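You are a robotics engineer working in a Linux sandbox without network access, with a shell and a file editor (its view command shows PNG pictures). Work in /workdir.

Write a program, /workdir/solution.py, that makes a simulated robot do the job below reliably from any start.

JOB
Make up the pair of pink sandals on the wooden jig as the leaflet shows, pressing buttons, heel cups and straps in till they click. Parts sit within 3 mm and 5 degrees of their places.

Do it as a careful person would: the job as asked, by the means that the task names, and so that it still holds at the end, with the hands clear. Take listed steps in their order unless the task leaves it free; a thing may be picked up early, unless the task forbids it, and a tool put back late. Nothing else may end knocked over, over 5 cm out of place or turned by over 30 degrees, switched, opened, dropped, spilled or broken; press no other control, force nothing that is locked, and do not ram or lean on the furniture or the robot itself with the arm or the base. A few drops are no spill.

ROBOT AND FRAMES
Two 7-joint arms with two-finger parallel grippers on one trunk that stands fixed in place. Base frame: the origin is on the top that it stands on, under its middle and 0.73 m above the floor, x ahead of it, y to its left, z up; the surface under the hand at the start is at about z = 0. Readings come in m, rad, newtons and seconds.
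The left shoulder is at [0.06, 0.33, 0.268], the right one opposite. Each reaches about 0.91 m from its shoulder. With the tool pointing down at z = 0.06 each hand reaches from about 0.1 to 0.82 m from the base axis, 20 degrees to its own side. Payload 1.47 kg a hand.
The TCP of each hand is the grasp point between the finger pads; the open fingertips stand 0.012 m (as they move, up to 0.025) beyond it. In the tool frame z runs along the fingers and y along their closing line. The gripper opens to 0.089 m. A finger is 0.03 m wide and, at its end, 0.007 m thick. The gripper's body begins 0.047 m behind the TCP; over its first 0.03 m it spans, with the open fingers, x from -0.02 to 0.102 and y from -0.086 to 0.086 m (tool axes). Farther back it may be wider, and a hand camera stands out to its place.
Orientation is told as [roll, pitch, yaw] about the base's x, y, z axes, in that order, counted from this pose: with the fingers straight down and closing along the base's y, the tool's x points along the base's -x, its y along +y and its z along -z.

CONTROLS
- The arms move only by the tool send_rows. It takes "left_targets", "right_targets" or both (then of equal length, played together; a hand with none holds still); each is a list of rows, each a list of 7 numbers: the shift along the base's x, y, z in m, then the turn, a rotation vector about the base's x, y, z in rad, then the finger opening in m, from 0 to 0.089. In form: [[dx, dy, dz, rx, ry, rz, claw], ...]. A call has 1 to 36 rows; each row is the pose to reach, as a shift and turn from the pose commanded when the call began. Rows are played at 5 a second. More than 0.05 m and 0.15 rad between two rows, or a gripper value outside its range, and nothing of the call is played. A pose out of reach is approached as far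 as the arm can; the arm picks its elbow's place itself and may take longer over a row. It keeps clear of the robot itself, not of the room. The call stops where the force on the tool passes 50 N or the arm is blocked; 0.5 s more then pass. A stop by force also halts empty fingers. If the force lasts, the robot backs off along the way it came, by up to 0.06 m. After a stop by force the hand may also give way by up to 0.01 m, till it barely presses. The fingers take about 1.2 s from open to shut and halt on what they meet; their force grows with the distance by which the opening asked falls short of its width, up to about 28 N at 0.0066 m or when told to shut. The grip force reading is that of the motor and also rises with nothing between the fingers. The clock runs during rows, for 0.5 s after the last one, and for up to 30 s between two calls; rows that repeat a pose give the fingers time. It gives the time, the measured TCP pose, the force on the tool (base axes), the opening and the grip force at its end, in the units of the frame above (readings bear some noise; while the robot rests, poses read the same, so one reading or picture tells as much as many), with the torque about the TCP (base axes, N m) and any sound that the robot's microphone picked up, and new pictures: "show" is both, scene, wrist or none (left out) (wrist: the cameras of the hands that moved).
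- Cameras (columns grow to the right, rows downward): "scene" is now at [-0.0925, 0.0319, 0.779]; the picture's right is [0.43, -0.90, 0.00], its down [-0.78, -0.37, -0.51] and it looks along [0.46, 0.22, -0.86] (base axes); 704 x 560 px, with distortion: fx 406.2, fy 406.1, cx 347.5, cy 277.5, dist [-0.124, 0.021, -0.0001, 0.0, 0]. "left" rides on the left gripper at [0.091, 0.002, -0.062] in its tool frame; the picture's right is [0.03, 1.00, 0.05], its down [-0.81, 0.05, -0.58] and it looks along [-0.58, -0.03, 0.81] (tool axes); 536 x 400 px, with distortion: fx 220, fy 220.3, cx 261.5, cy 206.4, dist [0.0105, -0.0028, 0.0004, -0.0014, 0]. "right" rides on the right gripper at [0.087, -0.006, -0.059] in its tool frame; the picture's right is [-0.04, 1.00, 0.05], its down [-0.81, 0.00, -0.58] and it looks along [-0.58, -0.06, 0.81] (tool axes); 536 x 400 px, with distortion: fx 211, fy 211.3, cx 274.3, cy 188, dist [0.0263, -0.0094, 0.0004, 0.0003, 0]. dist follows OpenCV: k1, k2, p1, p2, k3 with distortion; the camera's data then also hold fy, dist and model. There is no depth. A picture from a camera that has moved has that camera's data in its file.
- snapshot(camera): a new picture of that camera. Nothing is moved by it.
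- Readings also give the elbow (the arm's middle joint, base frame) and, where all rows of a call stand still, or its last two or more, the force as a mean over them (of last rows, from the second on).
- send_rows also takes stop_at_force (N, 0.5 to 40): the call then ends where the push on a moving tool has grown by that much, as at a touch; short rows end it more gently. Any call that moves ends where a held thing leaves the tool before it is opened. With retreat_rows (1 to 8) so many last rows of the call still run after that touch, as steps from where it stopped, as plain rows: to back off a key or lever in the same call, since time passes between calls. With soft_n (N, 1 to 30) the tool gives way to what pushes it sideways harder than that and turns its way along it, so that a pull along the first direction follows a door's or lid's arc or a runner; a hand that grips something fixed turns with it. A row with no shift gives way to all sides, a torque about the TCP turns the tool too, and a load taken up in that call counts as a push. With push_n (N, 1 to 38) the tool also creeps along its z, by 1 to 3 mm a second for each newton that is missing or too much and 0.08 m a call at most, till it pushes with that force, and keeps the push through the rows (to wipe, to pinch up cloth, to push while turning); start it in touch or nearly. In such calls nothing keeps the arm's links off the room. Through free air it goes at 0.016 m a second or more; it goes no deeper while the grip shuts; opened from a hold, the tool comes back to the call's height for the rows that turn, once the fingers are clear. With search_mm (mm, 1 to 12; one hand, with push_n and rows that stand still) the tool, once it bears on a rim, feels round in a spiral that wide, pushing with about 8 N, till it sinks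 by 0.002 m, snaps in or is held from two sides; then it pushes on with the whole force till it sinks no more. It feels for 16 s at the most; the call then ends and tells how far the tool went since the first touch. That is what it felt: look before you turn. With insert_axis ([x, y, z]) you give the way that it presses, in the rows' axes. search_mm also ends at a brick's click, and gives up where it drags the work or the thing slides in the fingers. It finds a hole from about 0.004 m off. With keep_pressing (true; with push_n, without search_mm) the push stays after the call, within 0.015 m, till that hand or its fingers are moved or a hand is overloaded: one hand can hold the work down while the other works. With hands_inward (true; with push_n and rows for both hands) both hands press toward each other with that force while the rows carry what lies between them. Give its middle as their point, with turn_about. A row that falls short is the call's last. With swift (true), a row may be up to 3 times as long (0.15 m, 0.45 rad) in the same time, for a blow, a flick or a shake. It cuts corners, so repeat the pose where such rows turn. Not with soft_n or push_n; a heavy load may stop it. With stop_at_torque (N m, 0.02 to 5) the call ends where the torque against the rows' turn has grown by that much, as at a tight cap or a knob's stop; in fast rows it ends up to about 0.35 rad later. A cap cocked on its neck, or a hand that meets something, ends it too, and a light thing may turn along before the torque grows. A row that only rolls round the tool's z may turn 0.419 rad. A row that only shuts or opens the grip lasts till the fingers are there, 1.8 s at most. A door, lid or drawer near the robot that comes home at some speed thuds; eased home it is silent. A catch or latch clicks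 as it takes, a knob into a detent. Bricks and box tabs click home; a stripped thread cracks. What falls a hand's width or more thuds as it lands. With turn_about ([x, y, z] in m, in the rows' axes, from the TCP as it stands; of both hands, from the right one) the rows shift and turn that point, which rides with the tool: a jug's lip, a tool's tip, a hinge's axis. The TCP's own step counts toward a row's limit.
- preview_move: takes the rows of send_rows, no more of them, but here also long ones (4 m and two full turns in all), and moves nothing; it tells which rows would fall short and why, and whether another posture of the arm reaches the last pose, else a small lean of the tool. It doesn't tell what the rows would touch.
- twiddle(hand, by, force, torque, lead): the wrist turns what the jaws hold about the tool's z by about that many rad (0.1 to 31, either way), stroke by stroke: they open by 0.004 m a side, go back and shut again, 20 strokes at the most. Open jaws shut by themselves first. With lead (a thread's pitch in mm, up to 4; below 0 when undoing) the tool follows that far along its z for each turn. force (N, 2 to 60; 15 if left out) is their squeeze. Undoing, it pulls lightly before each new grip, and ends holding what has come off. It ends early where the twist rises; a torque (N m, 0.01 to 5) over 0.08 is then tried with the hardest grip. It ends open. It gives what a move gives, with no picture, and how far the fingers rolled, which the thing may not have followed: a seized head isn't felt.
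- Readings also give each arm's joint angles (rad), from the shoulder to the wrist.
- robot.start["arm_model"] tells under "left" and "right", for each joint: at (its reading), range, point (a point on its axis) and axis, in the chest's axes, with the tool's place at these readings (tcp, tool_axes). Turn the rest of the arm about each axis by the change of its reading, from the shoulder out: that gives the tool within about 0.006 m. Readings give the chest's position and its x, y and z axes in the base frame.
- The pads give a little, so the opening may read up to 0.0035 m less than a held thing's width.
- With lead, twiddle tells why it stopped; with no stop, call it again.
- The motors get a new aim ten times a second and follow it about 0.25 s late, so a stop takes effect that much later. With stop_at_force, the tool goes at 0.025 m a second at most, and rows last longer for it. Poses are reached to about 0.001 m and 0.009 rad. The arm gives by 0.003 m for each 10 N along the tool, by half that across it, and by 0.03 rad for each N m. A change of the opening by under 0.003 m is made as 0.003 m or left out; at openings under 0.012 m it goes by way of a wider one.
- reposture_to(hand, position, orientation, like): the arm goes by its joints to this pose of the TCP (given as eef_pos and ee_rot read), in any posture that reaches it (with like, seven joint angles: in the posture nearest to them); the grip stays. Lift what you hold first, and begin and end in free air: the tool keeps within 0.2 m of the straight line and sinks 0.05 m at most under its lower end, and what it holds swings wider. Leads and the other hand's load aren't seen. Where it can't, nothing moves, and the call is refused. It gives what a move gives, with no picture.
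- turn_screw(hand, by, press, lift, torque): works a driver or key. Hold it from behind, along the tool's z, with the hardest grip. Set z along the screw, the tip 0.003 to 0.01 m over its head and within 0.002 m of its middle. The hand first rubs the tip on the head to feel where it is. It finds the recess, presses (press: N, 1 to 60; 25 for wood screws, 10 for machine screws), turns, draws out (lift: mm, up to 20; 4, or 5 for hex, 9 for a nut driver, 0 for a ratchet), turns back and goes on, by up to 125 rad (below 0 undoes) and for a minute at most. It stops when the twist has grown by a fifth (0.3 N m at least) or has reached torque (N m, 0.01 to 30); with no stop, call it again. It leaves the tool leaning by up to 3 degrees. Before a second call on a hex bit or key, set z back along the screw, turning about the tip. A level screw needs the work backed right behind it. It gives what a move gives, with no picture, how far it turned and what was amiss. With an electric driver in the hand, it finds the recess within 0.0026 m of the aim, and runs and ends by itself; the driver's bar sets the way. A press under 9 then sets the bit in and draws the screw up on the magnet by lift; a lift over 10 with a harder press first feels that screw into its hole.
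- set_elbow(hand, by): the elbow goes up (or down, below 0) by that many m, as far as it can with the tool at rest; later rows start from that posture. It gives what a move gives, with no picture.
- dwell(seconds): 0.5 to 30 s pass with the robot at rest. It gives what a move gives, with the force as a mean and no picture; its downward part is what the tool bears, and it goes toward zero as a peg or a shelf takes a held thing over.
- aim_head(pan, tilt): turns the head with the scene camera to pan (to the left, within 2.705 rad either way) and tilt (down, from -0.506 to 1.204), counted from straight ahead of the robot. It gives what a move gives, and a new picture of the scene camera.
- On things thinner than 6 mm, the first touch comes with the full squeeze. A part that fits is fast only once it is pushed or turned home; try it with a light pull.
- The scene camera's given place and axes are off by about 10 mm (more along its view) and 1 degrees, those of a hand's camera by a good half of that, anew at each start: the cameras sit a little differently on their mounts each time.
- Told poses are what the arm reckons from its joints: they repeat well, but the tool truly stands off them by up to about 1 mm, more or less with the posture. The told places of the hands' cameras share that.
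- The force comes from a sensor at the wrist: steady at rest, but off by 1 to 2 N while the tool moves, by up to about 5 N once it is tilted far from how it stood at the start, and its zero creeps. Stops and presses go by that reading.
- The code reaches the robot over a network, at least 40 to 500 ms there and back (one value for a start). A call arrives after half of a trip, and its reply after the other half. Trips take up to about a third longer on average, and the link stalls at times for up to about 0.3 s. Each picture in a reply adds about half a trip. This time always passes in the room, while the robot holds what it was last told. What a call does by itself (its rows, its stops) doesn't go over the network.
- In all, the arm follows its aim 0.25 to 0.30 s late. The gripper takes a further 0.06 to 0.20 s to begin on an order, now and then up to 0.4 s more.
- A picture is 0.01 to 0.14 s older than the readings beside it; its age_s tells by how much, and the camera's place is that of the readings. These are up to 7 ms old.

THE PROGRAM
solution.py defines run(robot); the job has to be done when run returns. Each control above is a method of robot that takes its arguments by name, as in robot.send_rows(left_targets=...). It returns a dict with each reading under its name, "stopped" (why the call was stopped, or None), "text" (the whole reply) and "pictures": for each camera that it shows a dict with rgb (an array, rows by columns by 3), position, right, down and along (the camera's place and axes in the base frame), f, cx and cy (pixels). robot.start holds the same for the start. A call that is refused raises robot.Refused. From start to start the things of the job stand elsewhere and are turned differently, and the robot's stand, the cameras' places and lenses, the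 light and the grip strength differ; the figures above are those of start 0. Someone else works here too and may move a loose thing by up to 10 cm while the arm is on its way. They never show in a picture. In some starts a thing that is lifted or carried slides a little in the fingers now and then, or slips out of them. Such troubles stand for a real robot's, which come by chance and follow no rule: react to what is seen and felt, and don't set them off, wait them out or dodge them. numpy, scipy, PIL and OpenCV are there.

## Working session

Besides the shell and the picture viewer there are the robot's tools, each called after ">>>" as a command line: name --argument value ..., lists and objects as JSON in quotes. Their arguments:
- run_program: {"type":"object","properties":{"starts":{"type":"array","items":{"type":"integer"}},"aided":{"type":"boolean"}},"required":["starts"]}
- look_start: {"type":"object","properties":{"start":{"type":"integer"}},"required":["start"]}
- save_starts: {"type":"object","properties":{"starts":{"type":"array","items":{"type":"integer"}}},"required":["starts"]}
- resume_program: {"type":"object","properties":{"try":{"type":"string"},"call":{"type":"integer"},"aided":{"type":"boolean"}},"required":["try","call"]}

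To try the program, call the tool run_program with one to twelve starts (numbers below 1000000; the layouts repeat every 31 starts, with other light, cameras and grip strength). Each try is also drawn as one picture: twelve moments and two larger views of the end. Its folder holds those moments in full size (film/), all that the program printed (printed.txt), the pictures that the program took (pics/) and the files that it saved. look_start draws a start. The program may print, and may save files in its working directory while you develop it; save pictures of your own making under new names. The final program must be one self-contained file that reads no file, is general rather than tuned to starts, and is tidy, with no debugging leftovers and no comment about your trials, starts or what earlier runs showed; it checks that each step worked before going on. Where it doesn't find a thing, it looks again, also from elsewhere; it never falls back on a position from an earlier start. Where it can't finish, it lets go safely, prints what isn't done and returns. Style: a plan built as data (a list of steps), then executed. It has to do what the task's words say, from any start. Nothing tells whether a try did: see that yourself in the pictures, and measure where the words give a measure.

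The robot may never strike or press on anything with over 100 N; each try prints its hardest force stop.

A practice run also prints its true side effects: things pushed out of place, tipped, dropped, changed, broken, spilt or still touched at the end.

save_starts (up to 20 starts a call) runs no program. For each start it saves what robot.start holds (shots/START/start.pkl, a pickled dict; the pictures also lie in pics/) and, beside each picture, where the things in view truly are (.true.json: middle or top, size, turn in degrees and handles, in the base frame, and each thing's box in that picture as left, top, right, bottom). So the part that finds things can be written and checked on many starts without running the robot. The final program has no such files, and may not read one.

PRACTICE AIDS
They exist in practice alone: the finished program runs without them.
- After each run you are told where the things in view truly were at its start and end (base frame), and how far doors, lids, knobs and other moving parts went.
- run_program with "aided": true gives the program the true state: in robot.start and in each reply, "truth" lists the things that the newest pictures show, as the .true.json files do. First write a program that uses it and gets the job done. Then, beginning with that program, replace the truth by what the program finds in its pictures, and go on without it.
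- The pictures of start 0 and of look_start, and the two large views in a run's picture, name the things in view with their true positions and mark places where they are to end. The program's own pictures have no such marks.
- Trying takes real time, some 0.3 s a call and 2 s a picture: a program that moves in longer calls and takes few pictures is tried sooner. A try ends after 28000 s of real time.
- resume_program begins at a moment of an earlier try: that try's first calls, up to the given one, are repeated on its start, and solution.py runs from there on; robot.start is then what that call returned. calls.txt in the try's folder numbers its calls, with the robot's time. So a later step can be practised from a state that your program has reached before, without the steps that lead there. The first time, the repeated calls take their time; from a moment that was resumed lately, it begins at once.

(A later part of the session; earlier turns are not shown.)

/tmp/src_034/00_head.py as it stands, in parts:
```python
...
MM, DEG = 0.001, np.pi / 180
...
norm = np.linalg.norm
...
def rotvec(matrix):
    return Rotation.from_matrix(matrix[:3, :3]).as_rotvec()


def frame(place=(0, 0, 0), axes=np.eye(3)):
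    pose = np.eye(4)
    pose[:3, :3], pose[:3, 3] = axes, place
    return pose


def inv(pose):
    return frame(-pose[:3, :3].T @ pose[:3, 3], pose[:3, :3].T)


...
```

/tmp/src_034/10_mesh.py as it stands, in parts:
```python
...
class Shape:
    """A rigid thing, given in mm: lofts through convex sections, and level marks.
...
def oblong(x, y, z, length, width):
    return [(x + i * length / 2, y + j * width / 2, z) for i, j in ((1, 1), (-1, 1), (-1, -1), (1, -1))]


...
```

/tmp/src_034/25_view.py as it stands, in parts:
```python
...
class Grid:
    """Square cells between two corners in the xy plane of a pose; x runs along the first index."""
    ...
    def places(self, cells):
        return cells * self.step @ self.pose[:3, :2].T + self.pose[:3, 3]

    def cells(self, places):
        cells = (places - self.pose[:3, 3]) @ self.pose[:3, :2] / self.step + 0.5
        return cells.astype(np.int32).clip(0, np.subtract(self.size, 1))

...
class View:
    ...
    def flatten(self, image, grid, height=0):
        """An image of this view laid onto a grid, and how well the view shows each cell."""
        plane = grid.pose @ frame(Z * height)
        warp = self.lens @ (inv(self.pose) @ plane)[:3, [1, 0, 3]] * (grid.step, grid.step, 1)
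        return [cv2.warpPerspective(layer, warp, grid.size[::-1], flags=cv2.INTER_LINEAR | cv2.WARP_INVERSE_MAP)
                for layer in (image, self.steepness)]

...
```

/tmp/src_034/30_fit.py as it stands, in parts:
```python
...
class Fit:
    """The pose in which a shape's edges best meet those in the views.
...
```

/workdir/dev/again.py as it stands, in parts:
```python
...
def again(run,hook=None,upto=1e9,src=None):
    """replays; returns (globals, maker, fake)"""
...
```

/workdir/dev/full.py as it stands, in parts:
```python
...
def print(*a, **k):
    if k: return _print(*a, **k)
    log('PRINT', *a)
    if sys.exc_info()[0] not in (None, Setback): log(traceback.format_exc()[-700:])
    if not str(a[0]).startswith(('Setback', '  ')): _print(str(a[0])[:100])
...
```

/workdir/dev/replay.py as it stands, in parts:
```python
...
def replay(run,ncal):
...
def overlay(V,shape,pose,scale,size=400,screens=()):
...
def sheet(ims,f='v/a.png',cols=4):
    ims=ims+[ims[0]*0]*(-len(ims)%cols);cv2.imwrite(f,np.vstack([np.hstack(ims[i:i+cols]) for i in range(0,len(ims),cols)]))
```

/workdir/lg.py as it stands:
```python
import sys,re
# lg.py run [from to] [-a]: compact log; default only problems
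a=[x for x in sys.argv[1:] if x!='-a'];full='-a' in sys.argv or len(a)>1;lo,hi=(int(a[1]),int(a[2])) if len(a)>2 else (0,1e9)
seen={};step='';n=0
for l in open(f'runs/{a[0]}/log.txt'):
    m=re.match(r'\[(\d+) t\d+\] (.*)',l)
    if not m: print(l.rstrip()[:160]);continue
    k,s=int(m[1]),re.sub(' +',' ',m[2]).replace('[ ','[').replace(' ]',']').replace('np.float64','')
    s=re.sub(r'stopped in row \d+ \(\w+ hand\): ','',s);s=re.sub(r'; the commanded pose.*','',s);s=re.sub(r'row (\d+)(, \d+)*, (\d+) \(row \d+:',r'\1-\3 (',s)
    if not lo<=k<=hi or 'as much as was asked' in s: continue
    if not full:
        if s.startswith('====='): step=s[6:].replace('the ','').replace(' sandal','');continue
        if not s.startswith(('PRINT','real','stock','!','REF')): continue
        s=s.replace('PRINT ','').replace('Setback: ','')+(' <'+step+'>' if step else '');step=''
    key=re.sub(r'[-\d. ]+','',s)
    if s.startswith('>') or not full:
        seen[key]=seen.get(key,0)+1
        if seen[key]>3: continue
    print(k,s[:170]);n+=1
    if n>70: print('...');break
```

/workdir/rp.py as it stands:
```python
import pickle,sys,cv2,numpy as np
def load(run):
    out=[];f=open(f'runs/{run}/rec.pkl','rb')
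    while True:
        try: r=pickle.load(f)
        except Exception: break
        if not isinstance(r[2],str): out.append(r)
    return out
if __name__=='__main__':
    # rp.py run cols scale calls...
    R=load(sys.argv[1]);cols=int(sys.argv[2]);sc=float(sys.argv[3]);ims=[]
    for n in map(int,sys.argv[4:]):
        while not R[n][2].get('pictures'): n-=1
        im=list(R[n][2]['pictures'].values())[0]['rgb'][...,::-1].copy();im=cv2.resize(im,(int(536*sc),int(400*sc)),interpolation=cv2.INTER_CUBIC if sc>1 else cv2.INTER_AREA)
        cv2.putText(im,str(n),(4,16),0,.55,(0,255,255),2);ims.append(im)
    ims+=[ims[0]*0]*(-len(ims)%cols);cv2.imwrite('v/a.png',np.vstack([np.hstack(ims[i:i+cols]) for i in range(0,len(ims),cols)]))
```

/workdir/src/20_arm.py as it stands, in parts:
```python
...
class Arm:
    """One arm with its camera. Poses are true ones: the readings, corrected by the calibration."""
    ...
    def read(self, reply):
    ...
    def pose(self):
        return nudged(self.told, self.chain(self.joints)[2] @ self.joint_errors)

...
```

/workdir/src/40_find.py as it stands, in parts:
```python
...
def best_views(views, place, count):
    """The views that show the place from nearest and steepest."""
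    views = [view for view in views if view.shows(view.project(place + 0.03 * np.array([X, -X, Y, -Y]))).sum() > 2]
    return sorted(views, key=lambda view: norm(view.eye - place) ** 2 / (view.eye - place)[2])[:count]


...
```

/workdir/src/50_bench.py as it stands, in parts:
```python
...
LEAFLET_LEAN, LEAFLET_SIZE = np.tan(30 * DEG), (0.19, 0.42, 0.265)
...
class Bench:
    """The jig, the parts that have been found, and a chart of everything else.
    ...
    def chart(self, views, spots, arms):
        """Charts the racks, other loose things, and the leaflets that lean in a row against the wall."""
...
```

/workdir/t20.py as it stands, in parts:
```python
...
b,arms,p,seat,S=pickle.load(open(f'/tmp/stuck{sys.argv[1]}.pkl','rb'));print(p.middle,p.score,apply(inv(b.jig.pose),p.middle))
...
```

>>> run_program --starts '[111,112,113,114,115,116]' --aided true

```text
start 111: the program ran to its end; ended at 1200 s after 909 calls; force stops 0; side effects: none; picture: runs/036_start111/film.png
truly, at the start (base frame, m): left black outsole middle [0.248, -0.066, 0.011], turned -173.0 degrees; left cork midsole middle [0.227, 0.412, -0.002], turned 8.0 degrees; left cream footbed middle [0.219, 0.515, -0.004], turned 4.0 degrees; right black outsole middle [0.226, 0.289, 0.011], turned 3.0 degrees; right cork midsole middle [0.313, -0.285, -0.002], turned -14.0 degrees; right cream footbed middle [0.192, -0.202, -0.004], turned -164.0 degrees; teal cushion button middle [0.123, 0.197, -0.003], turned 9.0 degrees; teal cushion button middle [0.027, 0.211, -0.003], turned -43.0 degrees; pink heel cup middle [0.475, 0.458, 0.013], turned 124.0 degrees; pink buckle strap middle [0.572, 0.519, 0.002], turned 110.0 degrees; pink flower strap middle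 [0.391, 0.514, 0.018], turned 7.0 degrees; teal cushion button middle [0.172, 0.003, -0.003], turned 171.0 degrees; teal cushion button middle [0.161, 0.152, -0.003], turned 130.0 degrees; pink heel cup middle [0.628, -0.196, 0.013], turned 68.0 degrees; pink buckle strap middle [0.379, -0.064, 0.002], turned -179.0 degrees; pink flower strap middle [0.623, -0.113, 0.002], turned 174.0 degrees
truly, at the end (base frame, m): left black outsole middle [0.344, 0.198, 0.025], turned 7.0 degrees; left cork midsole middle [0.344, 0.198, 0.023], turned 7.0 degrees; left cream footbed middle [0.343, 0.197, 0.034], turned 7.0 degrees; right black outsole middle [0.36, 0.075, 0.025], turned 7.0 degrees; right cork midsole middle [0.36, 0.074, 0.023], turned 8.0 degrees; right cream footbed middle [0.36, 0.075, 0.034], turned 8.0 degrees; teal cushion button middle [0.362, 0.201, 0.044], turned 70.0 degrees; teal cushion button middle [0.283, 0.19, 0.044], turned 73.0 degrees; pink heel cup middle [0.283, 0.19, 0.053], turned 8.0 degrees; pink buckle strap middle [0.335, 0.199, 0.059], turned 8.0 degrees; pink flower strap middle [0.387, 0.203, 0.053], turned 7.0 degrees; teal cushion button middle [0.3, 0.066, 0.044], turned -147.0 degrees; teal cushion button middle [0.379, 0.077, 0.044], turned -161.0 degrees; pink heel cup middle [0.3, 0.066, 0.053], turned 8.0 degrees; pink buckle strap middle [0.353, 0.071, 0.059], turned 8.0 degrees; pink flower strap middle [0.403, 0.081, 0.053], turned -172.0 degrees
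Both sandals are made up.

start 112: the program ran to its end; ended at 1325 s after 811 calls; force stops 0; side effects: none; picture: runs/036_start112/film.png
truly, at the start (base frame, m): left black outsole middle [0.294, 0.205, 0.011], turned -19.0 degrees; left cork midsole middle [0.336, 0.297, 0.0], turned -11.0 degrees; left cream footbed middle [0.352, 0.403, -0.002], turned 13.0 degrees; right black outsole middle [0.291, -0.136, 0.011], turned 10.0 degrees; right cork midsole middle [0.307, -0.261, 0.0], turned 1.0 degrees; right cream footbed middle [0.333, -0.347, -0.002], turned 2.0 degrees; teal cushion button middle [0.259, 0.114, -0.002], turned -83.0 degrees; teal cushion button middle [0.294, -0.045, -0.002], turned 148.0 degrees; pink heel cup middle [0.502, 0.224, 0.018], turned -3.0 degrees; pink buckle strap middle [0.638, 0.29, 0.003], turned 178.0 degrees; pink flower strap middle [0.629, 0.404, 0.003], turned -168.0 degrees; teal cushion button middle [0.198, -0.024, -0.002], turned -65.0 degrees; teal cushion button middle [0.158, 0.225, -0.002], turned 132.0 degrees; pink heel cup middle [0.554, -0.279, 0.013], turned -95.0 degrees; pink buckle strap middle [0.352, -0.424, 0.003], turned 163.0 degrees; pink flower strap middle [0.574, -0.36, 0.003], turned 52.0 degrees
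truly, at the end (base frame, m): left black outsole middle [0.412, 0.088, 0.024], turned -3.0 degrees; left cork midsole middle [0.412, 0.088, 0.022], turned -3.0 degrees; left cream footbed middle [0.412, 0.088, 0.032], turned -3.0 degrees; right black outsole middle [0.406, -0.025, 0.024], turned -4.0 degrees; right cork midsole middle [0.406, -0.025, 0.022], turned -4.0 degrees; right cream footbed middle [0.406, -0.025, 0.032], turned -4.0 degrees; teal cushion button middle [0.351, -0.021, 0.041], turned 32.0 degrees; pink heel cup middle [0.357, 0.091, 0.049], turned -4.0 degrees; pink buckle strap middle [0.405, 0.091, 0.054], turned 177.0 degrees; pink flower strap middle [0.451, 0.085, 0.049], turned -3.0 degrees; teal cushion button middle [0.357, 0.092, 0.041], turned -133.0 degrees; pink heel cup middle [0.351, -0.021, 0.049], turned -4.0 degrees; pink buckle strap middle [0.399, -0.028, 0.054], turned -5.0 degrees; pink flower strap middle [0.445, -0.028, 0.049], turned -4.0 degrees; blue hand screw middle [0.384, 0.599, 0.032], turned -93.0 degrees; yellow sanding drum middle [0.329, -0.581, 0.007], turned -115.0 degrees
Both sandals are made up.

start 113: the program ran to its end; ended at 568 s after 502 calls; force stops 0; side effects: none; picture: runs/036_start113/film.png
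truly, at the start (base frame, m): left black outsole middle [0.284, 0.165, 0.009], turned -4.0 degrees; left cork midsole middle [0.224, 0.264, -0.002], turned 5.0 degrees; left cream footbed middle [0.4, -0.393, -0.004], turned 107.0 degrees; right black outsole middle [0.275, -0.165, 0.009], turned 16.0 degrees; right cork midsole middle [0.248, 0.381, -0.002], turned -172.0 degrees; right cream footbed middle [0.213, -0.297, -0.004], turned 173.0 degrees; teal cushion button middle [0.136, -0.093, -0.004], turned 139.0 degrees; teal cushion button middle [0.184, 0.042, -0.004], turned -32.0 degrees; pink heel cup middle [0.115, 0.053, 0.011], turned -139.0 degrees; pink buckle strap middle [0.448, 0.276, 0.021], turned 2.0 degrees; pink flower strap middle [0.563, 0.308, 0.001], turned 108.0 degrees; teal cushion button middle [0.234, -0.068, -0.004], turned -97.0 degrees; teal cushion button middle [0.245, -0.11, -0.004], turned 175.0 degrees; pink heel cup middle [0.459, -0.195, 0.016], turned 2.0 degrees; pink buckle strap middle [0.568, -0.379, 0.0], turned 25.0 degrees; pink flower strap middle [0.302, -0.399, 0.001], turned -47.0 degrees
truly, at the end (base frame, m): left black outsole middle [0.37, 0.055, 0.022], turned 2.0 degrees; left cork midsole middle [0.37, 0.055, 0.02], turned 2.0 degrees; left cream footbed middle [0.4, -0.393, -0.004], turned 107.0 degrees; right black outsole middle [0.374, -0.059, 0.022], turned 2.0 degrees; right cork midsole middle [0.373, -0.06, 0.02], turned 2.0 degrees; right cream footbed middle [0.213, -0.297, -0.004], turned 173.0 degrees; teal cushion button middle [0.136, -0.093, -0.004], turned 139.0 degrees; teal cushion button middle [0.184, 0.042, -0.004], turned -32.0 degrees; pink heel cup middle [0.115, 0.053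, 0.011], turned -139.0 degrees; pink buckle strap middle [0.448, 0.276, 0.021], turned 2.0 degrees; pink flower strap middle [0.563, 0.308, 0.001], turned 108.0 degrees; teal cushion button middle [0.234, -0.068, -0.004], turned -97.0 degrees; teal cushion button middle [0.245, -0.11, -0.004], turned 175.0 degrees; pink heel cup middle [0.459, -0.195, 0.016], turned 2.0 degrees; pink buckle strap middle [0.568, -0.379, 0.0], turned 25.0 degrees; pink flower strap middle [0.302, -0.399, 0.001], turned -47.0 degrees
Not done: place the footbed of the left sandal; place the footbed of the right sandal; place the but

start 114: the program ran to its end; ended at 769 s after 641 calls; force stops 0; side effects: none; picture: runs/036_start114/film.png
truly, at the start (base frame, m): left black outsole middle [0.234, -0.043, 0.008], turned 168.0 degrees; left cork midsole middle [0.323, 0.445, -0.003], turned -14.0 degrees; left cream footbed middle [0.244, -0.213, -0.005], turned -2.0 degrees; right black outsole middle [0.222, 0.333, 0.008], turned -153.0 degrees; right cork midsole middle [0.307, -0.129, -0.003], turned 11.0 degrees; right cream footbed middle [0.333, 0.53, -0.005], turned 161.0 degrees; teal cushion button middle [0.132, 0.17, -0.005], turned 141.0 degrees; pink heel cup middle [0.48, 0.337, 0.015], turned -2.0 degrees; pink buckle strap middle [0.589, 0.331, 0.0], turned -162.0 degrees; pink flower strap middle [0.661, 0.434, 0.0], turned -97.0 degrees; teal cushion button middle [0.377, -0.017, -0.005], turned -115.0 degrees; teal cushion button middle [0.153, 0.099, -0.005], turned 85.0 degrees; pink heel cup middle [0.463, -0.059, 0.015], turned -2.0 degrees; pink buckle strap middle [0.518, -0.244, 0.0], turned 15.0 degrees; pink flower strap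 middle [0.461, -0.221, 0.014], turned -2.0 degrees; blue hand screw middle [0.356, 0.709, 0.03], turned -92.0 degrees
truly, at the end (base frame, m): left black outsole middle [0.394, 0.198, 0.021], turned -2.0 degrees; left cork midsole middle [0.394, 0.198, 0.019], turned -2.0 degrees; left cream footbed middle [0.394, 0.198, 0.029], turned -1.0 degrees; right black outsole middle [0.389, 0.086, 0.021], turned -3.0 degrees; right cork midsole middle [0.389, 0.086, 0.019], turned -3.0 degrees; right cream footbed middle [0.39, 0.086, 0.029], turned -4.0 degrees; teal cushion button middle [0.339, 0.2, 0.038], turned 118.0 degrees; pink heel cup middle [0.34, 0.2, 0.046], turned -2.0 degrees; pink buckle strap middle [0.589, 0.331, 0.0], turned -162.0 degrees; pink flower strap middle [0.661, 0.434, 0.0], turned -97.0 degrees; teal cushion button middle [0.406, 0.085, 0.038], turned 81.0 degrees; teal cushion button middle [0.411, 0.198, 0.038], turned 146.0 degrees; pink heel cup middle [0.336, 0.089, 0.046], turned -4.0 degrees; pink buckle strap middle [0.518, -0.244, 0.0], turned 15.0 degrees; pink flower strap middle [0.461, -0.221, 0.014], turned -2.0 degrees; steel flange middle [0.253, -0.565, -0.004], turned -48.0 degrees
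Not done: place the buckle strap of the left sandal; press the buckle strap of the left sandal; plac

start 115: the program ran to its end; ended at 1194 s after 909 calls; force stops 0; side effects: none; picture: runs/036_start115/film.png
truly, at the start (base frame, m): left black outsole middle [0.222, 0.221, 0.01], turned -15.0 degrees; left cork midsole middle [0.251, -0.352, -0.002], turned 22.0 degrees; left cream footbed middle [0.306, 0.435, -0.004], turned 4.0 degrees; right black outsole middle [0.247, -0.104, 0.01], turned -180.0 degrees; right cork midsole middle [0.217, 0.326, -0.002], turned -171.0 degrees; right cream footbed middle [0.217, -0.251, -0.004], turned 16.0 degrees; teal cushion button middle [0.128, 0.093, -0.004], turned 19.0 degrees; teal cushion button middle [0.24, 0.126, -0.004], turned 174.0 degrees; pink heel cup middle [0.529, 0.45, 0.012], turned -139.0 degrees; pink buckle strap middle [0.439, 0.333, 0.022], turned 3.0 degrees; pink flower strap middle [0.566, 0.341, 0.002], turned 39.0 degrees; teal cushion button middle [0.344, -0.253, -0.004], turned -159.0 degrees; teal cushion button middle [0.245, -0.008, -0.004], turned -84.0 degrees; pink heel cup middle [0.577, -0.243, 0.012], turned -61.0 degrees; pink buckle strap middle [0.439, -0.085, 0.018], turned -63.0 degrees; pink flower strap middle [0.47, -0.394, 0.002], turned -88.0 degrees
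truly, at the end (base frame, m): left black outsole middle [0.367, 0.114, 0.024], turned 4.0 degrees; left cork midsole middle [0.367, 0.115, 0.021], turned 4.0 degrees; left cream footbed middle [0.366, 0.114, 0.032], turned 4.0 degrees; right black outsole middle [0.375, -0.006, 0.024], turned 3.0 degrees; right cork midsole middle [0.374, -0.006, 0.021], turned 3.0 degrees; right cream footbed middle [0.374, -0.006, 0.032], turned 3.0 degrees; teal cushion button middle [0.385, 0.116, 0.042], turned 145.0 degrees; teal cushion button middle [0.308, 0.11, 0.042], turned -13.0 degrees; pink heel cup middle [0.308, 0.11, 0.051], turned 5.0 degrees; pink buckle strap middle [0.359, 0.117, 0.056], turned -176.0 degrees; pink flower strap middle [0.409, 0.117, 0.05], turned 5.0 degrees; teal cushion button middle [0.316, -0.01, 0.042], turned -105.0 degrees; teal cushion button middle [0.393, -0.005, 0.042], turned 106.0 degrees; pink heel cup middle [0.316, -0.01, 0.051], turned 3.0 degrees; pink buckle strap middle [0.367, -0.009, 0.056], turned 3.0 degrees; pink flower strap middle [0.416, -0.003, 0.05], turned -176.0 degrees
Both sandals are made up.

start 116: the program ran to its end; ended at 1170 s after 830 calls; force stops 0; side effects: none; picture: runs/036_start116/film.png
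truly, at the start (base frame, m): left black outsole middle [0.128, 0.078, 0.01], turned -65.0 degrees; left cork midsole middle [0.292, 0.283, -0.002], turned 7.0 degrees; left cream footbed middle [0.208, 0.371, -0.004], turned 10.0 degrees; right black outsole middle [0.332, -0.187, 0.01], turned 19.0 degrees; right cork midsole middle [0.337, -0.288, -0.002], turned 28.0 degrees; right cream footbed middle [0.293, -0.412, -0.004], turned 28.0 degrees; teal cushion button middle [0.292, 0.181, -0.004], turned 175.0 degrees; teal cushion button middle [0.205, -0.043, -0.004], turned 115.0 degrees; pink heel cup middle [0.457, 0.199, 0.017], turned 6.0 degrees; pink buckle strap middle [0.549, 0.383, 0.001], turned 1.0 degrees; pink flower strap middle [0.582, 0.308, 0.002], turned 147.0 degrees; teal cushion button middle [0.244, -0.044, -0.004], turned 145.0 degrees; teal cushion button middle [0.224, 0.069, -0.004], turned -134.0 degrees; pink heel cup middle [0.64, -0.356, 0.013], turned -152.0 degrees; pink buckle strap middle [0.616, -0.226, 0.001], turned -21.0 degrees; pink flower strap middle [0.518, -0.356, 0.017], turned 6.0 degrees
truly, at the end (base frame, m): left black outsole middle [0.39, 0.06, 0.024], turned 6.0 degrees; left cork midsole middle [0.39, 0.06, 0.021], turned 7.0 degrees; left cream footbed middle [0.39, 0.06, 0.033], turned 7.0 degrees; right black outsole middle [0.402, -0.059, 0.024], turned 6.0 degrees; right cork midsole middle [0.402, -0.059, 0.021], turned 6.0 degrees; right cream footbed middle [0.402, -0.059, 0.033], turned 6.0 degrees; teal cushion button middle [0.331, 0.054, 0.042], turned -35.0 degrees; teal cushion button middle [0.42, -0.058, 0.042], turned 100.0 degrees; pink heel cup middle [0.332, 0.053, 0.051],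 turned 7.0 degrees; pink buckle strap middle [0.382, 0.062, 0.056], turned 7.0 degrees; pink flower strap middle [0.432, 0.064, 0.05], turned 7.0 degrees; teal cushion button middle [0.344, -0.066, 0.042], turned 12.0 degrees; teal cushion button middle [0.408, 0.062, 0.042], turned -139.0 degrees; pink heel cup middle [0.344, -0.065, 0.051], turned 6.0 degrees; pink buckle strap middle [0.395, -0.063, 0.056], turned 6.0 degrees; pink flower strap middle [0.444, -0.055, 0.05], turned 6.0 degrees
Both sandals are made up.
```

```bash
cd /workdir; for s in 111 112 113 114 115 116; do echo == $s; python lg.py 036_start$s | grep -v "stock.*Counter()" | cut -c1-130; done
```

```text
== 111
142 the held thing left the tool <place outsole of right>
361 REFUSED reposture_to it found no way there; nothing moved <place button of left>
361 it found no way there; nothing moved
              ~~~~~~~~~~~~~~~~~~~~~~~^^^^^^^^^^^^^^^^^^^^^^^^^^^^^^^^^^^^^^^^^^^^^^^
                                      orientation=angles.tolist(), like=joints.tolist()))
                                      ^^^^^^^^^^^^^^^^^^^^^^^^^^^^^^^^^^^^^^^^^^^^^^^^^^
  File "solution.py", line 1959, in call
    try: r = getattr(s.r, name)(**kw)
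             ~~~~~~~~~~~~~~~~~~^^^^^^
           ~~~~~~~~~~~~^^
Refused: it found no way there; nothing moved

376 the fingers didn't close on the button <place button of left>
746 ! slid buckle strap 0.179 0.637 [0.28 -0.31 4.32 -2. -2. -1.15] <place buckle strap of right>
808 the held thing left the tool <place flower strap of right>
908 Both sandals are made up. <press flower strap of right>
908 real 1228.625888824463 cpu 105.870230542
== 112
811 Both sandals are made up. <press flower strap of right>
811 real 1265.9036269187927 cpu 92.500290148
== 113
149 the outsole wasn't where it was expected <place outsole of right>
304 the footbed or something beside it stopped the fingers <place footbed of left>
324 the footbed or something beside it stopped the fingers <place footbed of left>
344 the footbed or something beside it stopped the fingers <place footbed of left>
502 Not done: place the footbed of the left sandal; place the footbed of the right sandal; place the button of the left sandal; pr
502 real 534.0779106616974 cpu 60.369802225
== 114
203 the held thing left the tool <place midsole of right>
339 the fingers didn't close on the button <place button of left>
375 ! miss button (0, 0) <place button of left>
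556 the buckle strap left no room for a grip <place buckle strap of left>
565 the buckle strap left no room for a grip <place buckle strap of left>
573 the buckle strap left no room for a grip <place buckle strap of left>
641 Not done: place the buckle strap of the left sandal; press the buckle strap of the left sandal; place the buckle strap of the 
641 real 831.868100643158 cpu 113.876492768
== 115
59 stock -0.008 176.374 Counter({('buckle strap', 0): 1}) [('buckle strap', (0.6))] <place outsole of left>
461 ! miss button (0, 0) <place button of right>
469 ! miss button (-1, 0)
477 ! miss button (1, 0)
537 the held thing left the tool <place heel cup of left>
776 ! slid flower strap 0.165 0.686 [0.1 -0.01 3.99 -3.91 -84.31 1.57] <place flower strap of left>
835 the held thing left the tool <place flower strap of right>
909 Both sandals are made up. <press flower strap of right>
909 real 1248.6730988025665 cpu 124.319711352
== 116
371 the button wasn't where it was expected <place button of left>
388 the button wasn't where it was expected <place button of left>
759 ! slid flower strap 0.106 0.684 [0.85 -0.06 4.95 0. -91.14 -2.04] <place flower strap of left>
830 Both sandals are made up. <press flower strap of right>
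830 real 1204.041940689087 cpu 98.16270657
```

```bash
cd /workdir && python lg.py 036_start113 290 345 | grep -v route | cut -c1-170; (OMP_NUM_THREADS=1 python t19.py 036_start114 > /tmp/o114 2>&1 &) ; python rp.py 036_start113 2 1.3 300 320
```

```text
293 held midsole 0.748 0.748 [-0.15 -0.6 0.18 1.56 4.44 0.67]
293 push midsole -1.0 0.067 [-1.09 -0.3 0.06] [-0.3 0.2 0.2]
297 confirm midsole 0.741 202 [-0.05 -0.48 0.11 -0.13 0.34 -0.88] vs truth [0.23 -0.11 0.05] 0
297 seated 0.731 [-1.15 -0.77 0.17 -0.13 0.34 0.47]
297 ===== place the footbed of the left sandal
297 transfer footbed right False 3.239 [0.4 -0.39 -0.] [0.29 0.24 -0.01] 0.052 0.011 0.026
300 confirm footbed 0.844 250 [-0.21 -0.29 0.17 -0.05 -0. 0.23] vs truth [-0.15 -0.24 0.2] 0
304 down [0.32 -0.02 6.94 3.1 1.09 2.23] [-1.3 0.3 1.7]
304 PRINT Setback: the footbed or something beside it stopped the fingers
317 ===== place the footbed of the left sandal
317 transfer footbed right False 3.49 [0.4 -0.39 -0.] [0.29 0.24 -0.01] 0.052 0.125 0.026
320 confirm footbed 0.972 306 [-0.22 -0.03 0.42 0.06 -0.01 -1.31] vs truth [-0.37 0.29 0.61] 0
324 down [0.06 0.13 6.66 4.63 1.75 -0.04] [-0.9 -0.5 1.6]
324 PRINT Setback: the footbed or something beside it stopped the fingers
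337 ===== place the footbed of the left sandal
337 transfer footbed right False 4.34 [0.4 -0.39 -0.] [0.29 0.24 -0.01] 0.052 0.109 0.026
340 confirm footbed 0.863 251 [0.31 -0.33 0.23 0.01 -0. 0.53] vs truth [0.05 -0.06 0.21] 0
344 down [-0.4 -0.22 7. 1.62 0.93 -5.77] [-1. -0.6 1.7]
344 PRINT Setback: the footbed or something beside it stopped the fingers
```

View /workdir/v/a.png

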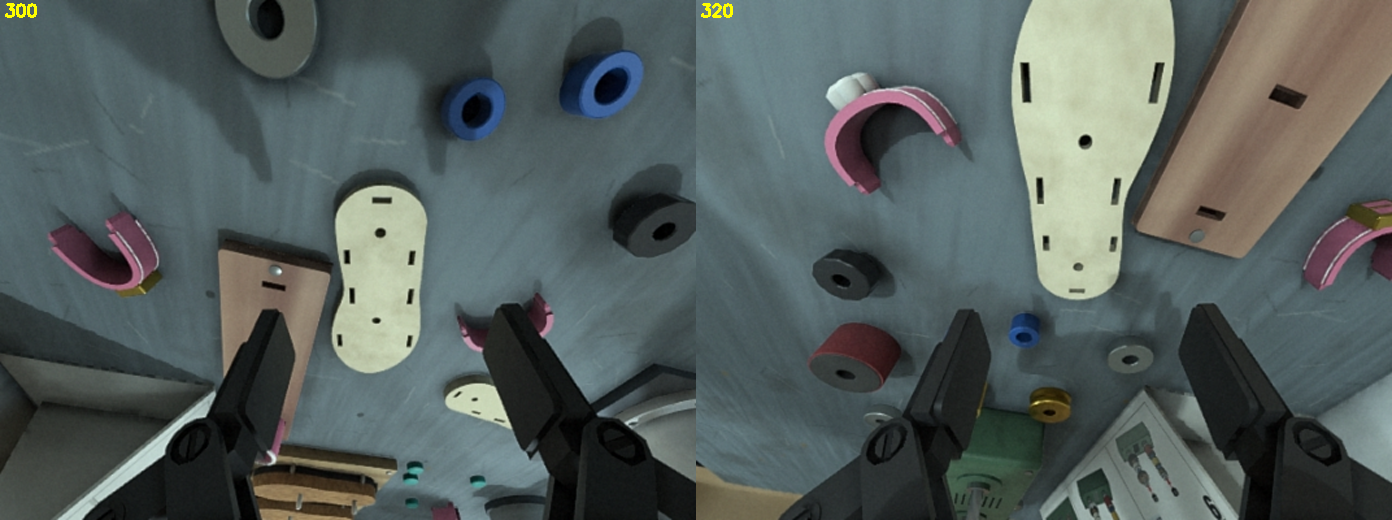

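```bash
cd /workdir && mkdir -p /tmp/ch && cat > t51.py <<'E'
# dump the inputs of the 2nd chart
exec(open('dev/again.py').read())
def hook(F):
    Arm.__getstate__=lambda s:{k:v for k,v in s.__dict__.items() if k!='robot'}
    c=Bench.chart;N=[]
    def c2(self,views,spots,arms):
        N.append(1)
        if len(N)==2:
            for v in views: v.features=None
            pickle.dump((self.jig,self.parts,views,spots,arms),open(f'/tmp/ch/{sys.argv[1]}.pkl','wb'));raise Done
        c(self,views,spots,arms)
    Bench.chart=c2
again(sys.argv[1],hook)
E
cat > t52.py <<'E'
exec(open('dev/replay.py').read())
def note(*a,**k): pass
def top(f):
    jig,parts,views,spots,arms=pickle.load(open(f,'rb'));b=Bench(jig,parts);b.chart(views,spots,arms)
    g=Grid((-.06,-.52),(.2,.52),1/1500,jig.pose);A=0;W=1e-9
    for v in views: c,w=v.flatten(v.rgb,g,.012);w=w**6/norm(v.eye-jig.middle*(0,0,1)-v.eye*(1,1,0))**2;A=A+c*w[...,None];W=W+w
    im=(A/W[...,None]).clip(0,255).astype(np.uint8)[...,::-1].copy();cells=b.grid.cells(g.places(np.stack(np.indices(g.size),-1)))
    for layer,col in ((b.heights>.005,(0,255,0)),(b.doubts>0,(0,0,255))):
        cv2.drawContours(im,cv2.findContours(layer[cells[...,0],cells[...,1]].astype(np.uint8),cv2.RETR_LIST,1)[0],-1,col,1)
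    return im
sheet([top(f) for p in sys.argv[1:] for f in sorted(glob.glob(f'/tmp/ch/{p}.pkl'))],cols=1)
E
for s in 113 114; do OMP_NUM_THREADS=1 python t51.py 036_start$s; done; OMP_NUM_THREADS=1 python t52.py '036*'; cat /tmp/o114 | tail -8; cat t20.py
```

```text
import pickle,sys
exec(open('solution.py').read().split('\n\nimport pickle, time, traceback')[0])
np.set_printoptions(suppress=True,precision=3,linewidth=200)
def note(*a,**k): pass
b,arms,p,seat,S=pickle.load(open(f'/tmp/stuck{sys.argv[1]}.pkl','rb'));print(p.middle,p.score,apply(inv(b.jig.pose),p.middle))
P=Planner(b,arms,p,[]);G=P.grips
c,low=P.costs(p.pose);tools=p.pose@G.poses;lean=np.arccos(-tools[:,2,2].clip(-1,1))/DEG
for w in sorted(set(G.widths)):
  for a in (0,1):
    m=(G.widths==w)&(lean<68);k=np.flatnonzero(m&np.isfinite(c[a]));k=sorted(k,key=lambda i:c[a,i]+low[i]*1000)[:2]
    print(round(w*1000),a,m.sum(),[(round(lean[i]),round(float(c[a,i]),2),round(float(low[i])*1000.,1)) for i in k])
r=P.relief;cc=b.grid.cells(p.middle);im=cv2.applyColorMap((np.sqrt(r.levels[SNUG]/.1)*255).clip(0,255).astype(np.uint8),cv2.COLORMAP_JET)
for q in b.grid.cells(p.skin): im[*q]=255
im=cv2.resize(im[cc[0]-40:cc[0]+40,cc[1]-40:cc[1]+40][::-1,::-1],(330,330),interpolation=0)
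V=S;ims=[]
for v in best_views(V,p.middle,2):
    u=v.project(p.middle);ims.append(cv2.resize(cv2.getRectSubPix(v.raw[...,::-1].copy(),(110,110),tuple(map(float,u))),(330,330),interpolation=2))
cv2.imwrite('v/a%s.png'%sys.argv[2],np.hstack([im]+ims))
```

View /workdir/v/a.png

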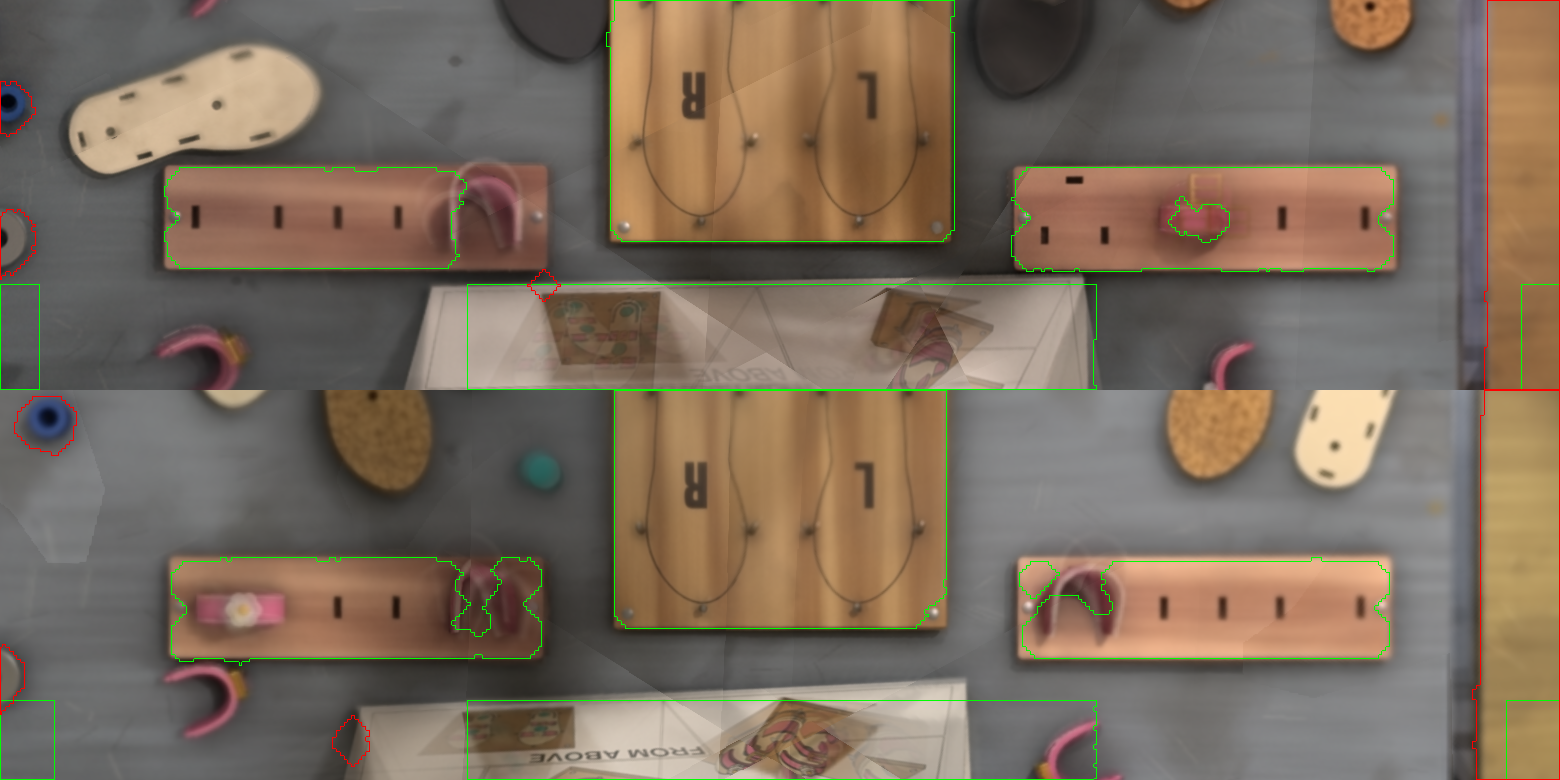

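```bash
cd /workdir && pkill -f t19.py; (ls -d runs/036_*{1,2,5,6} runs/032_* runs/034_* runs/024_start{93,95,97,98,99,100,120} | xargs -n1 basename | OMP_NUM_THREADS=1 xargs -P2 -n1 python t51.py) 2>&1 | tail -3; ls /tmp/ch | wc -l
```

```text
21
```

```bash
cd /workdir && cat > t52.py <<'E'
exec(open('dev/replay.py').read())
def note(*a,**k): print(*a)
def top(f):
    jig,parts,views,spots,arms=pickle.load(open(f,'rb'));b=Bench(jig,parts);b.chart(views,spots,arms)
    g=Grid((.02,-.8),(.36,.8),1/380,jig.pose);A=0;W=1e-12
    for v in views: c,w=v.flatten(v.rgb,g,.003);w=w**6;A=A+c*w[...,None];W=W+w
    im=(A/W[...,None]).clip(0,255).astype(np.uint8)[...,::-1].copy();cells=b.grid.cells(g.places(np.stack(np.indices(g.size),-1)))
    for layer,col in ((b.heights>.001,(0,255,0)),):
        cv2.drawContours(im,cv2.findContours(layer[cells[...,0],cells[...,1]].astype(np.uint8),cv2.RETR_LIST,1)[0],-1,col,1)
    cv2.putText(im,f[17:-4],(2,12),0,.45,(0,255,255))
    return im
sheet([top(f) for p in sys.argv[1:] for f in sorted(glob.glob(f'/tmp/ch/{p}.pkl'))],cols=3)
E
OMP_NUM_THREADS=1 python t52.py '*'
```

```text
(no output)
```

View /workdir/v/a.png

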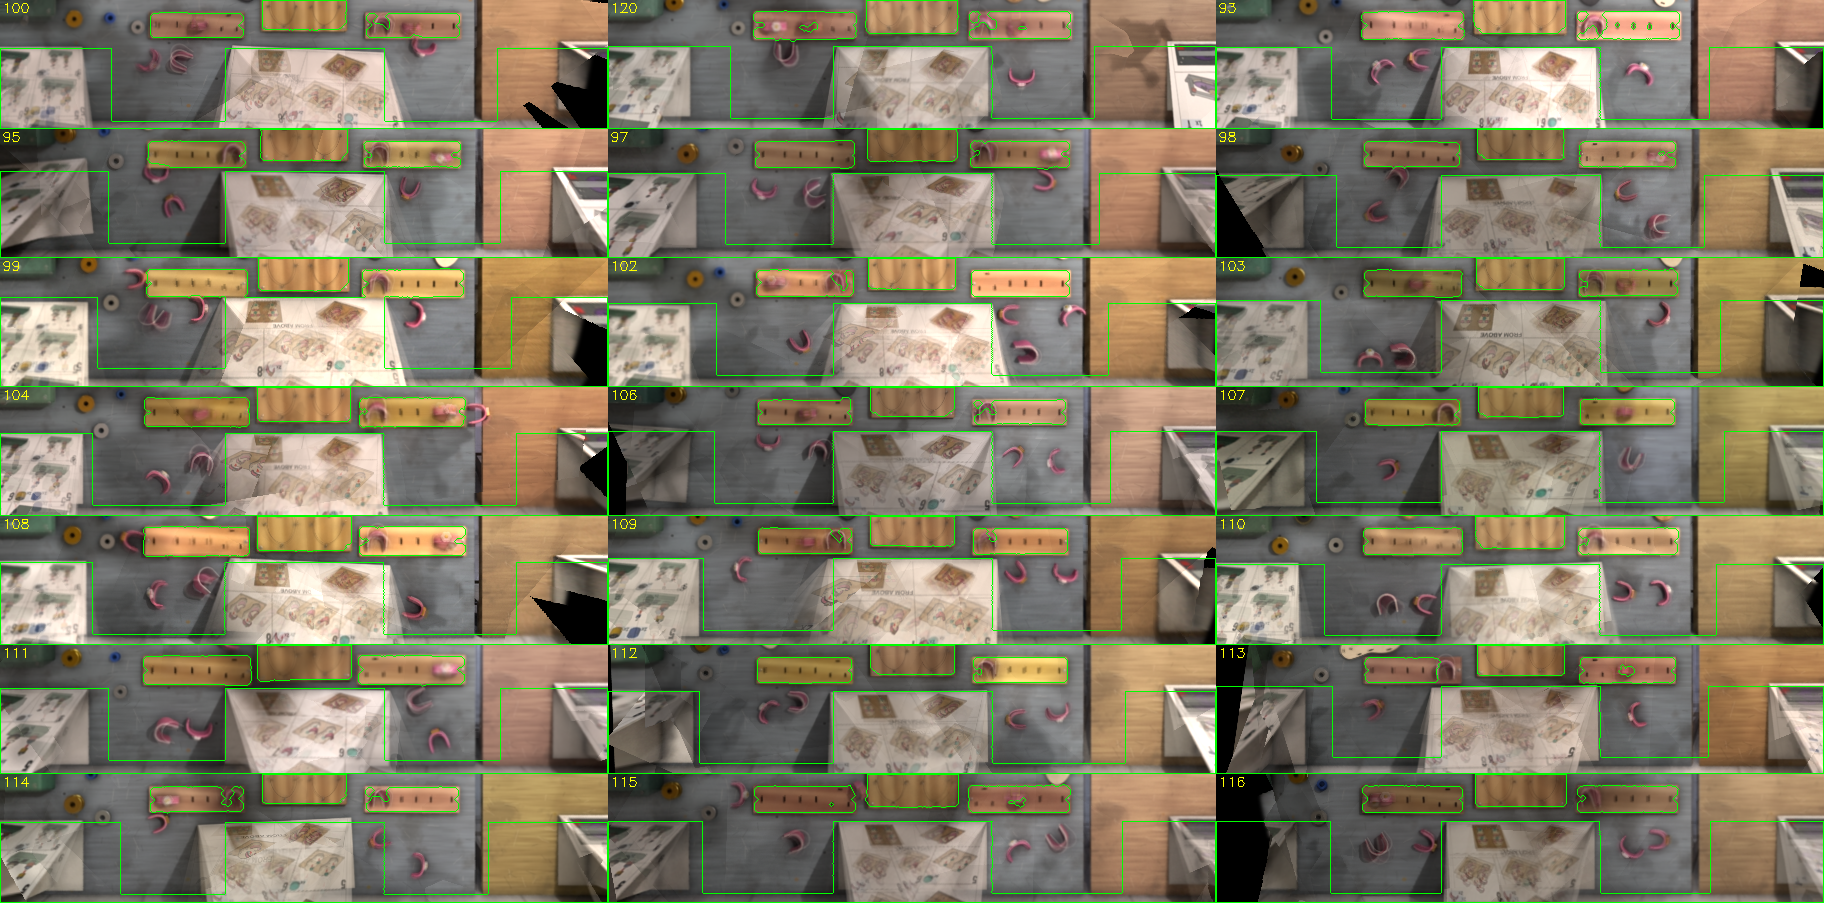

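```bash
cd /workdir && cat > t53.py <<'E'
exec(open('dev/replay.py').read())
def note(*a,**k): print(*a)
RK=Shape([("wood",[oblong(0,0,z,72,268) for z in (0,12.5)])])
LF=Shape([("white",[oblong(z*LEAFLET_LEAN+2,0,z,4,415) for z in (0,265)])])
for f in sorted(glob.glob('/tmp/ch/*.pkl')):
    jig,parts,views,spots,arms=pickle.load(open(f,'rb'));o=[];t=time.time()
    for s in SIDES:
        g=jig.pose@frame((.085,.2835*s,0));F=Fit(best_views(views,g[:3,3],6),RK,g,jig.scale,(.005,.005,.001,0,0,.01,.02))
        o.append(f'{F.score:.2f} {((inv(g)@F.pose)[:3,3]*1000).round(1)} {F.scale/jig.scale:.3f}')
    Fs=[Fit(views[:12],LF,jig.pose@frame((x,y,0)),1,(.01,.02,0,0,.01,.03,.03),(12,9,6,4,2.5)) for x in (.135,) for y in np.arange(-.12,.121,.03)]
    F=max(Fs,key=lambda f:f.score);q=inv(jig.pose)@F.pose
    print(f[17:-4],*o[:1],'|',f'{F.score:.2f}',(q[:2,3]*1000).round(),(rotvec(q)[1:]/DEG).round(1),f'{F.scale:.3f}',np.sort([f.score for f in Fs])[-3:-1],f'{time.time()-t:.1f}',flush=True)
    if '114' in f: sheet([cv2.resize(i,(300,300)) for i in overlay(views[:12:2],LF,F.pose,F.scale,300)],cols=6)
E
OMP_NUM_THREADS=1 python t53.py | sed 's/  */ /g'
```

```text
100 0.72 [ 0.1 -0.2 -0.4] 0.990 | 0.75 [149. 9.] [-1.1 -2.7] 0.964 [0.49 0.6 ] 0.7
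120 0.68 [ 0.1 -0.8 0.5] 0.990 | 0.64 [144. 1.] [-1.4 -0.1] 0.957 [0.46 0.53] 0.7
93 0.73 [-0.3 -0.9 -0.2] 0.991 | 0.66 [145. 1.] [-1.7 -0.3] 0.950 [0.42 0.6 ] 0.7
95 0.75 [-0.2 -0.1 -0.1] 0.995 | 0.67 [135. -1.] [-1.3 -0.9] 1.049 [0.3 0.49] 0.7
97 0.75 [-0.4 -0.2 -0.1] 1.000 | 0.60 [135. -0.] [-0.8 0.2] 1.034 [0.32 0.33] 0.8
98 0.76 [ 0. -0.7 -0. ] 0.993 | 0.71 [141. -1.] [-1.4 1.3] 1.030 [0.45 0.61] 0.7
99 0.77 [ 0. -0.5 -0.3] 0.990 | 0.62 [124. -1.] [-1.3 -0.1] 1.033 [0.39 0.62] 0.7
102 0.71 [-0.4 -0.4 -0.1] 0.990 | 0.66 [141. 13.] [-1.5 -0.3] 0.953 [0.42 0.43] 0.7
103 0.73 [-0.4 -0.4 -0.6] 0.995 | 0.64 [133. 2.] [-1.4 -0.1] 1.072 [0.43 0.53] 0.7
104 0.79 [ 0.7 -1. 0.5] 0.994 | 0.64 [143. 1.] [-1.3 -0.3] 0.975 [0.39 0.59] 0.7
106 0.69 [-0.4 -0.7 0.1] 0.994 | 0.66 [137. -0.] [-1.6 0. ] 1.022 [0.28 0.29] 0.7
107 0.64 [-0.3 -0.3 0.4] 0.993 | 0.58 [135. -1.] [-1.1 0.2] 1.037 [0.34 0.5 ] 0.8
108 0.78 [ 0.3 -1.3 0.7] 0.993 | 0.68 [140. 17.] [-1.9 -2.9] 1.009 [0.38 0.68] 0.7
109 0.80 [-0.4 -1.7 0.5] 1.001 | 0.64 [133. 2.] [-1.5 -0.2] 1.067 [0.42 0.55] 0.8
110 0.70 [-0.5 -1.8 -0.2] 0.998 | 0.75 [148. 14.] [-1. 1.9] 0.970 [0.4 0.75] 0.7
111 0.63 [-0.5 -1.2 -0.5] 0.998 | 0.57 [136. 9.] [-0.8 -0.7] 1.036 [0.34 0.57] 0.8
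112 0.70 [-0.6 -0.7 -0. ] 0.991 | 0.64 [141. -10.] [-1.6 0.8] 0.995 [0.35 0.64] 0.8
113 0.73 [ 0.1 -0.4 0.2] 0.993 | 0.72 [128. -16.] [-1.4 1.2] 1.049 [0.4 0.61] 0.7
114 0.74 [ 0.1 -0.3 -0.3] 0.995 | 0.69 [144. -78.] [-1.7 2.9] 0.974 [0.31 0.69] 0.8
115 0.69 [ 0.1 -0.5 0.4] 0.996 | 0.64 [145. -0.] [-1.1 0. ] 0.940 [0.45 0.49] 0.8
116 0.67 [-0.7 -0.8 0.5] 0.990 | 0.69 [145. -1.] [-1.5 0.2] 0.938 [0.45 0.51] 0.9
```

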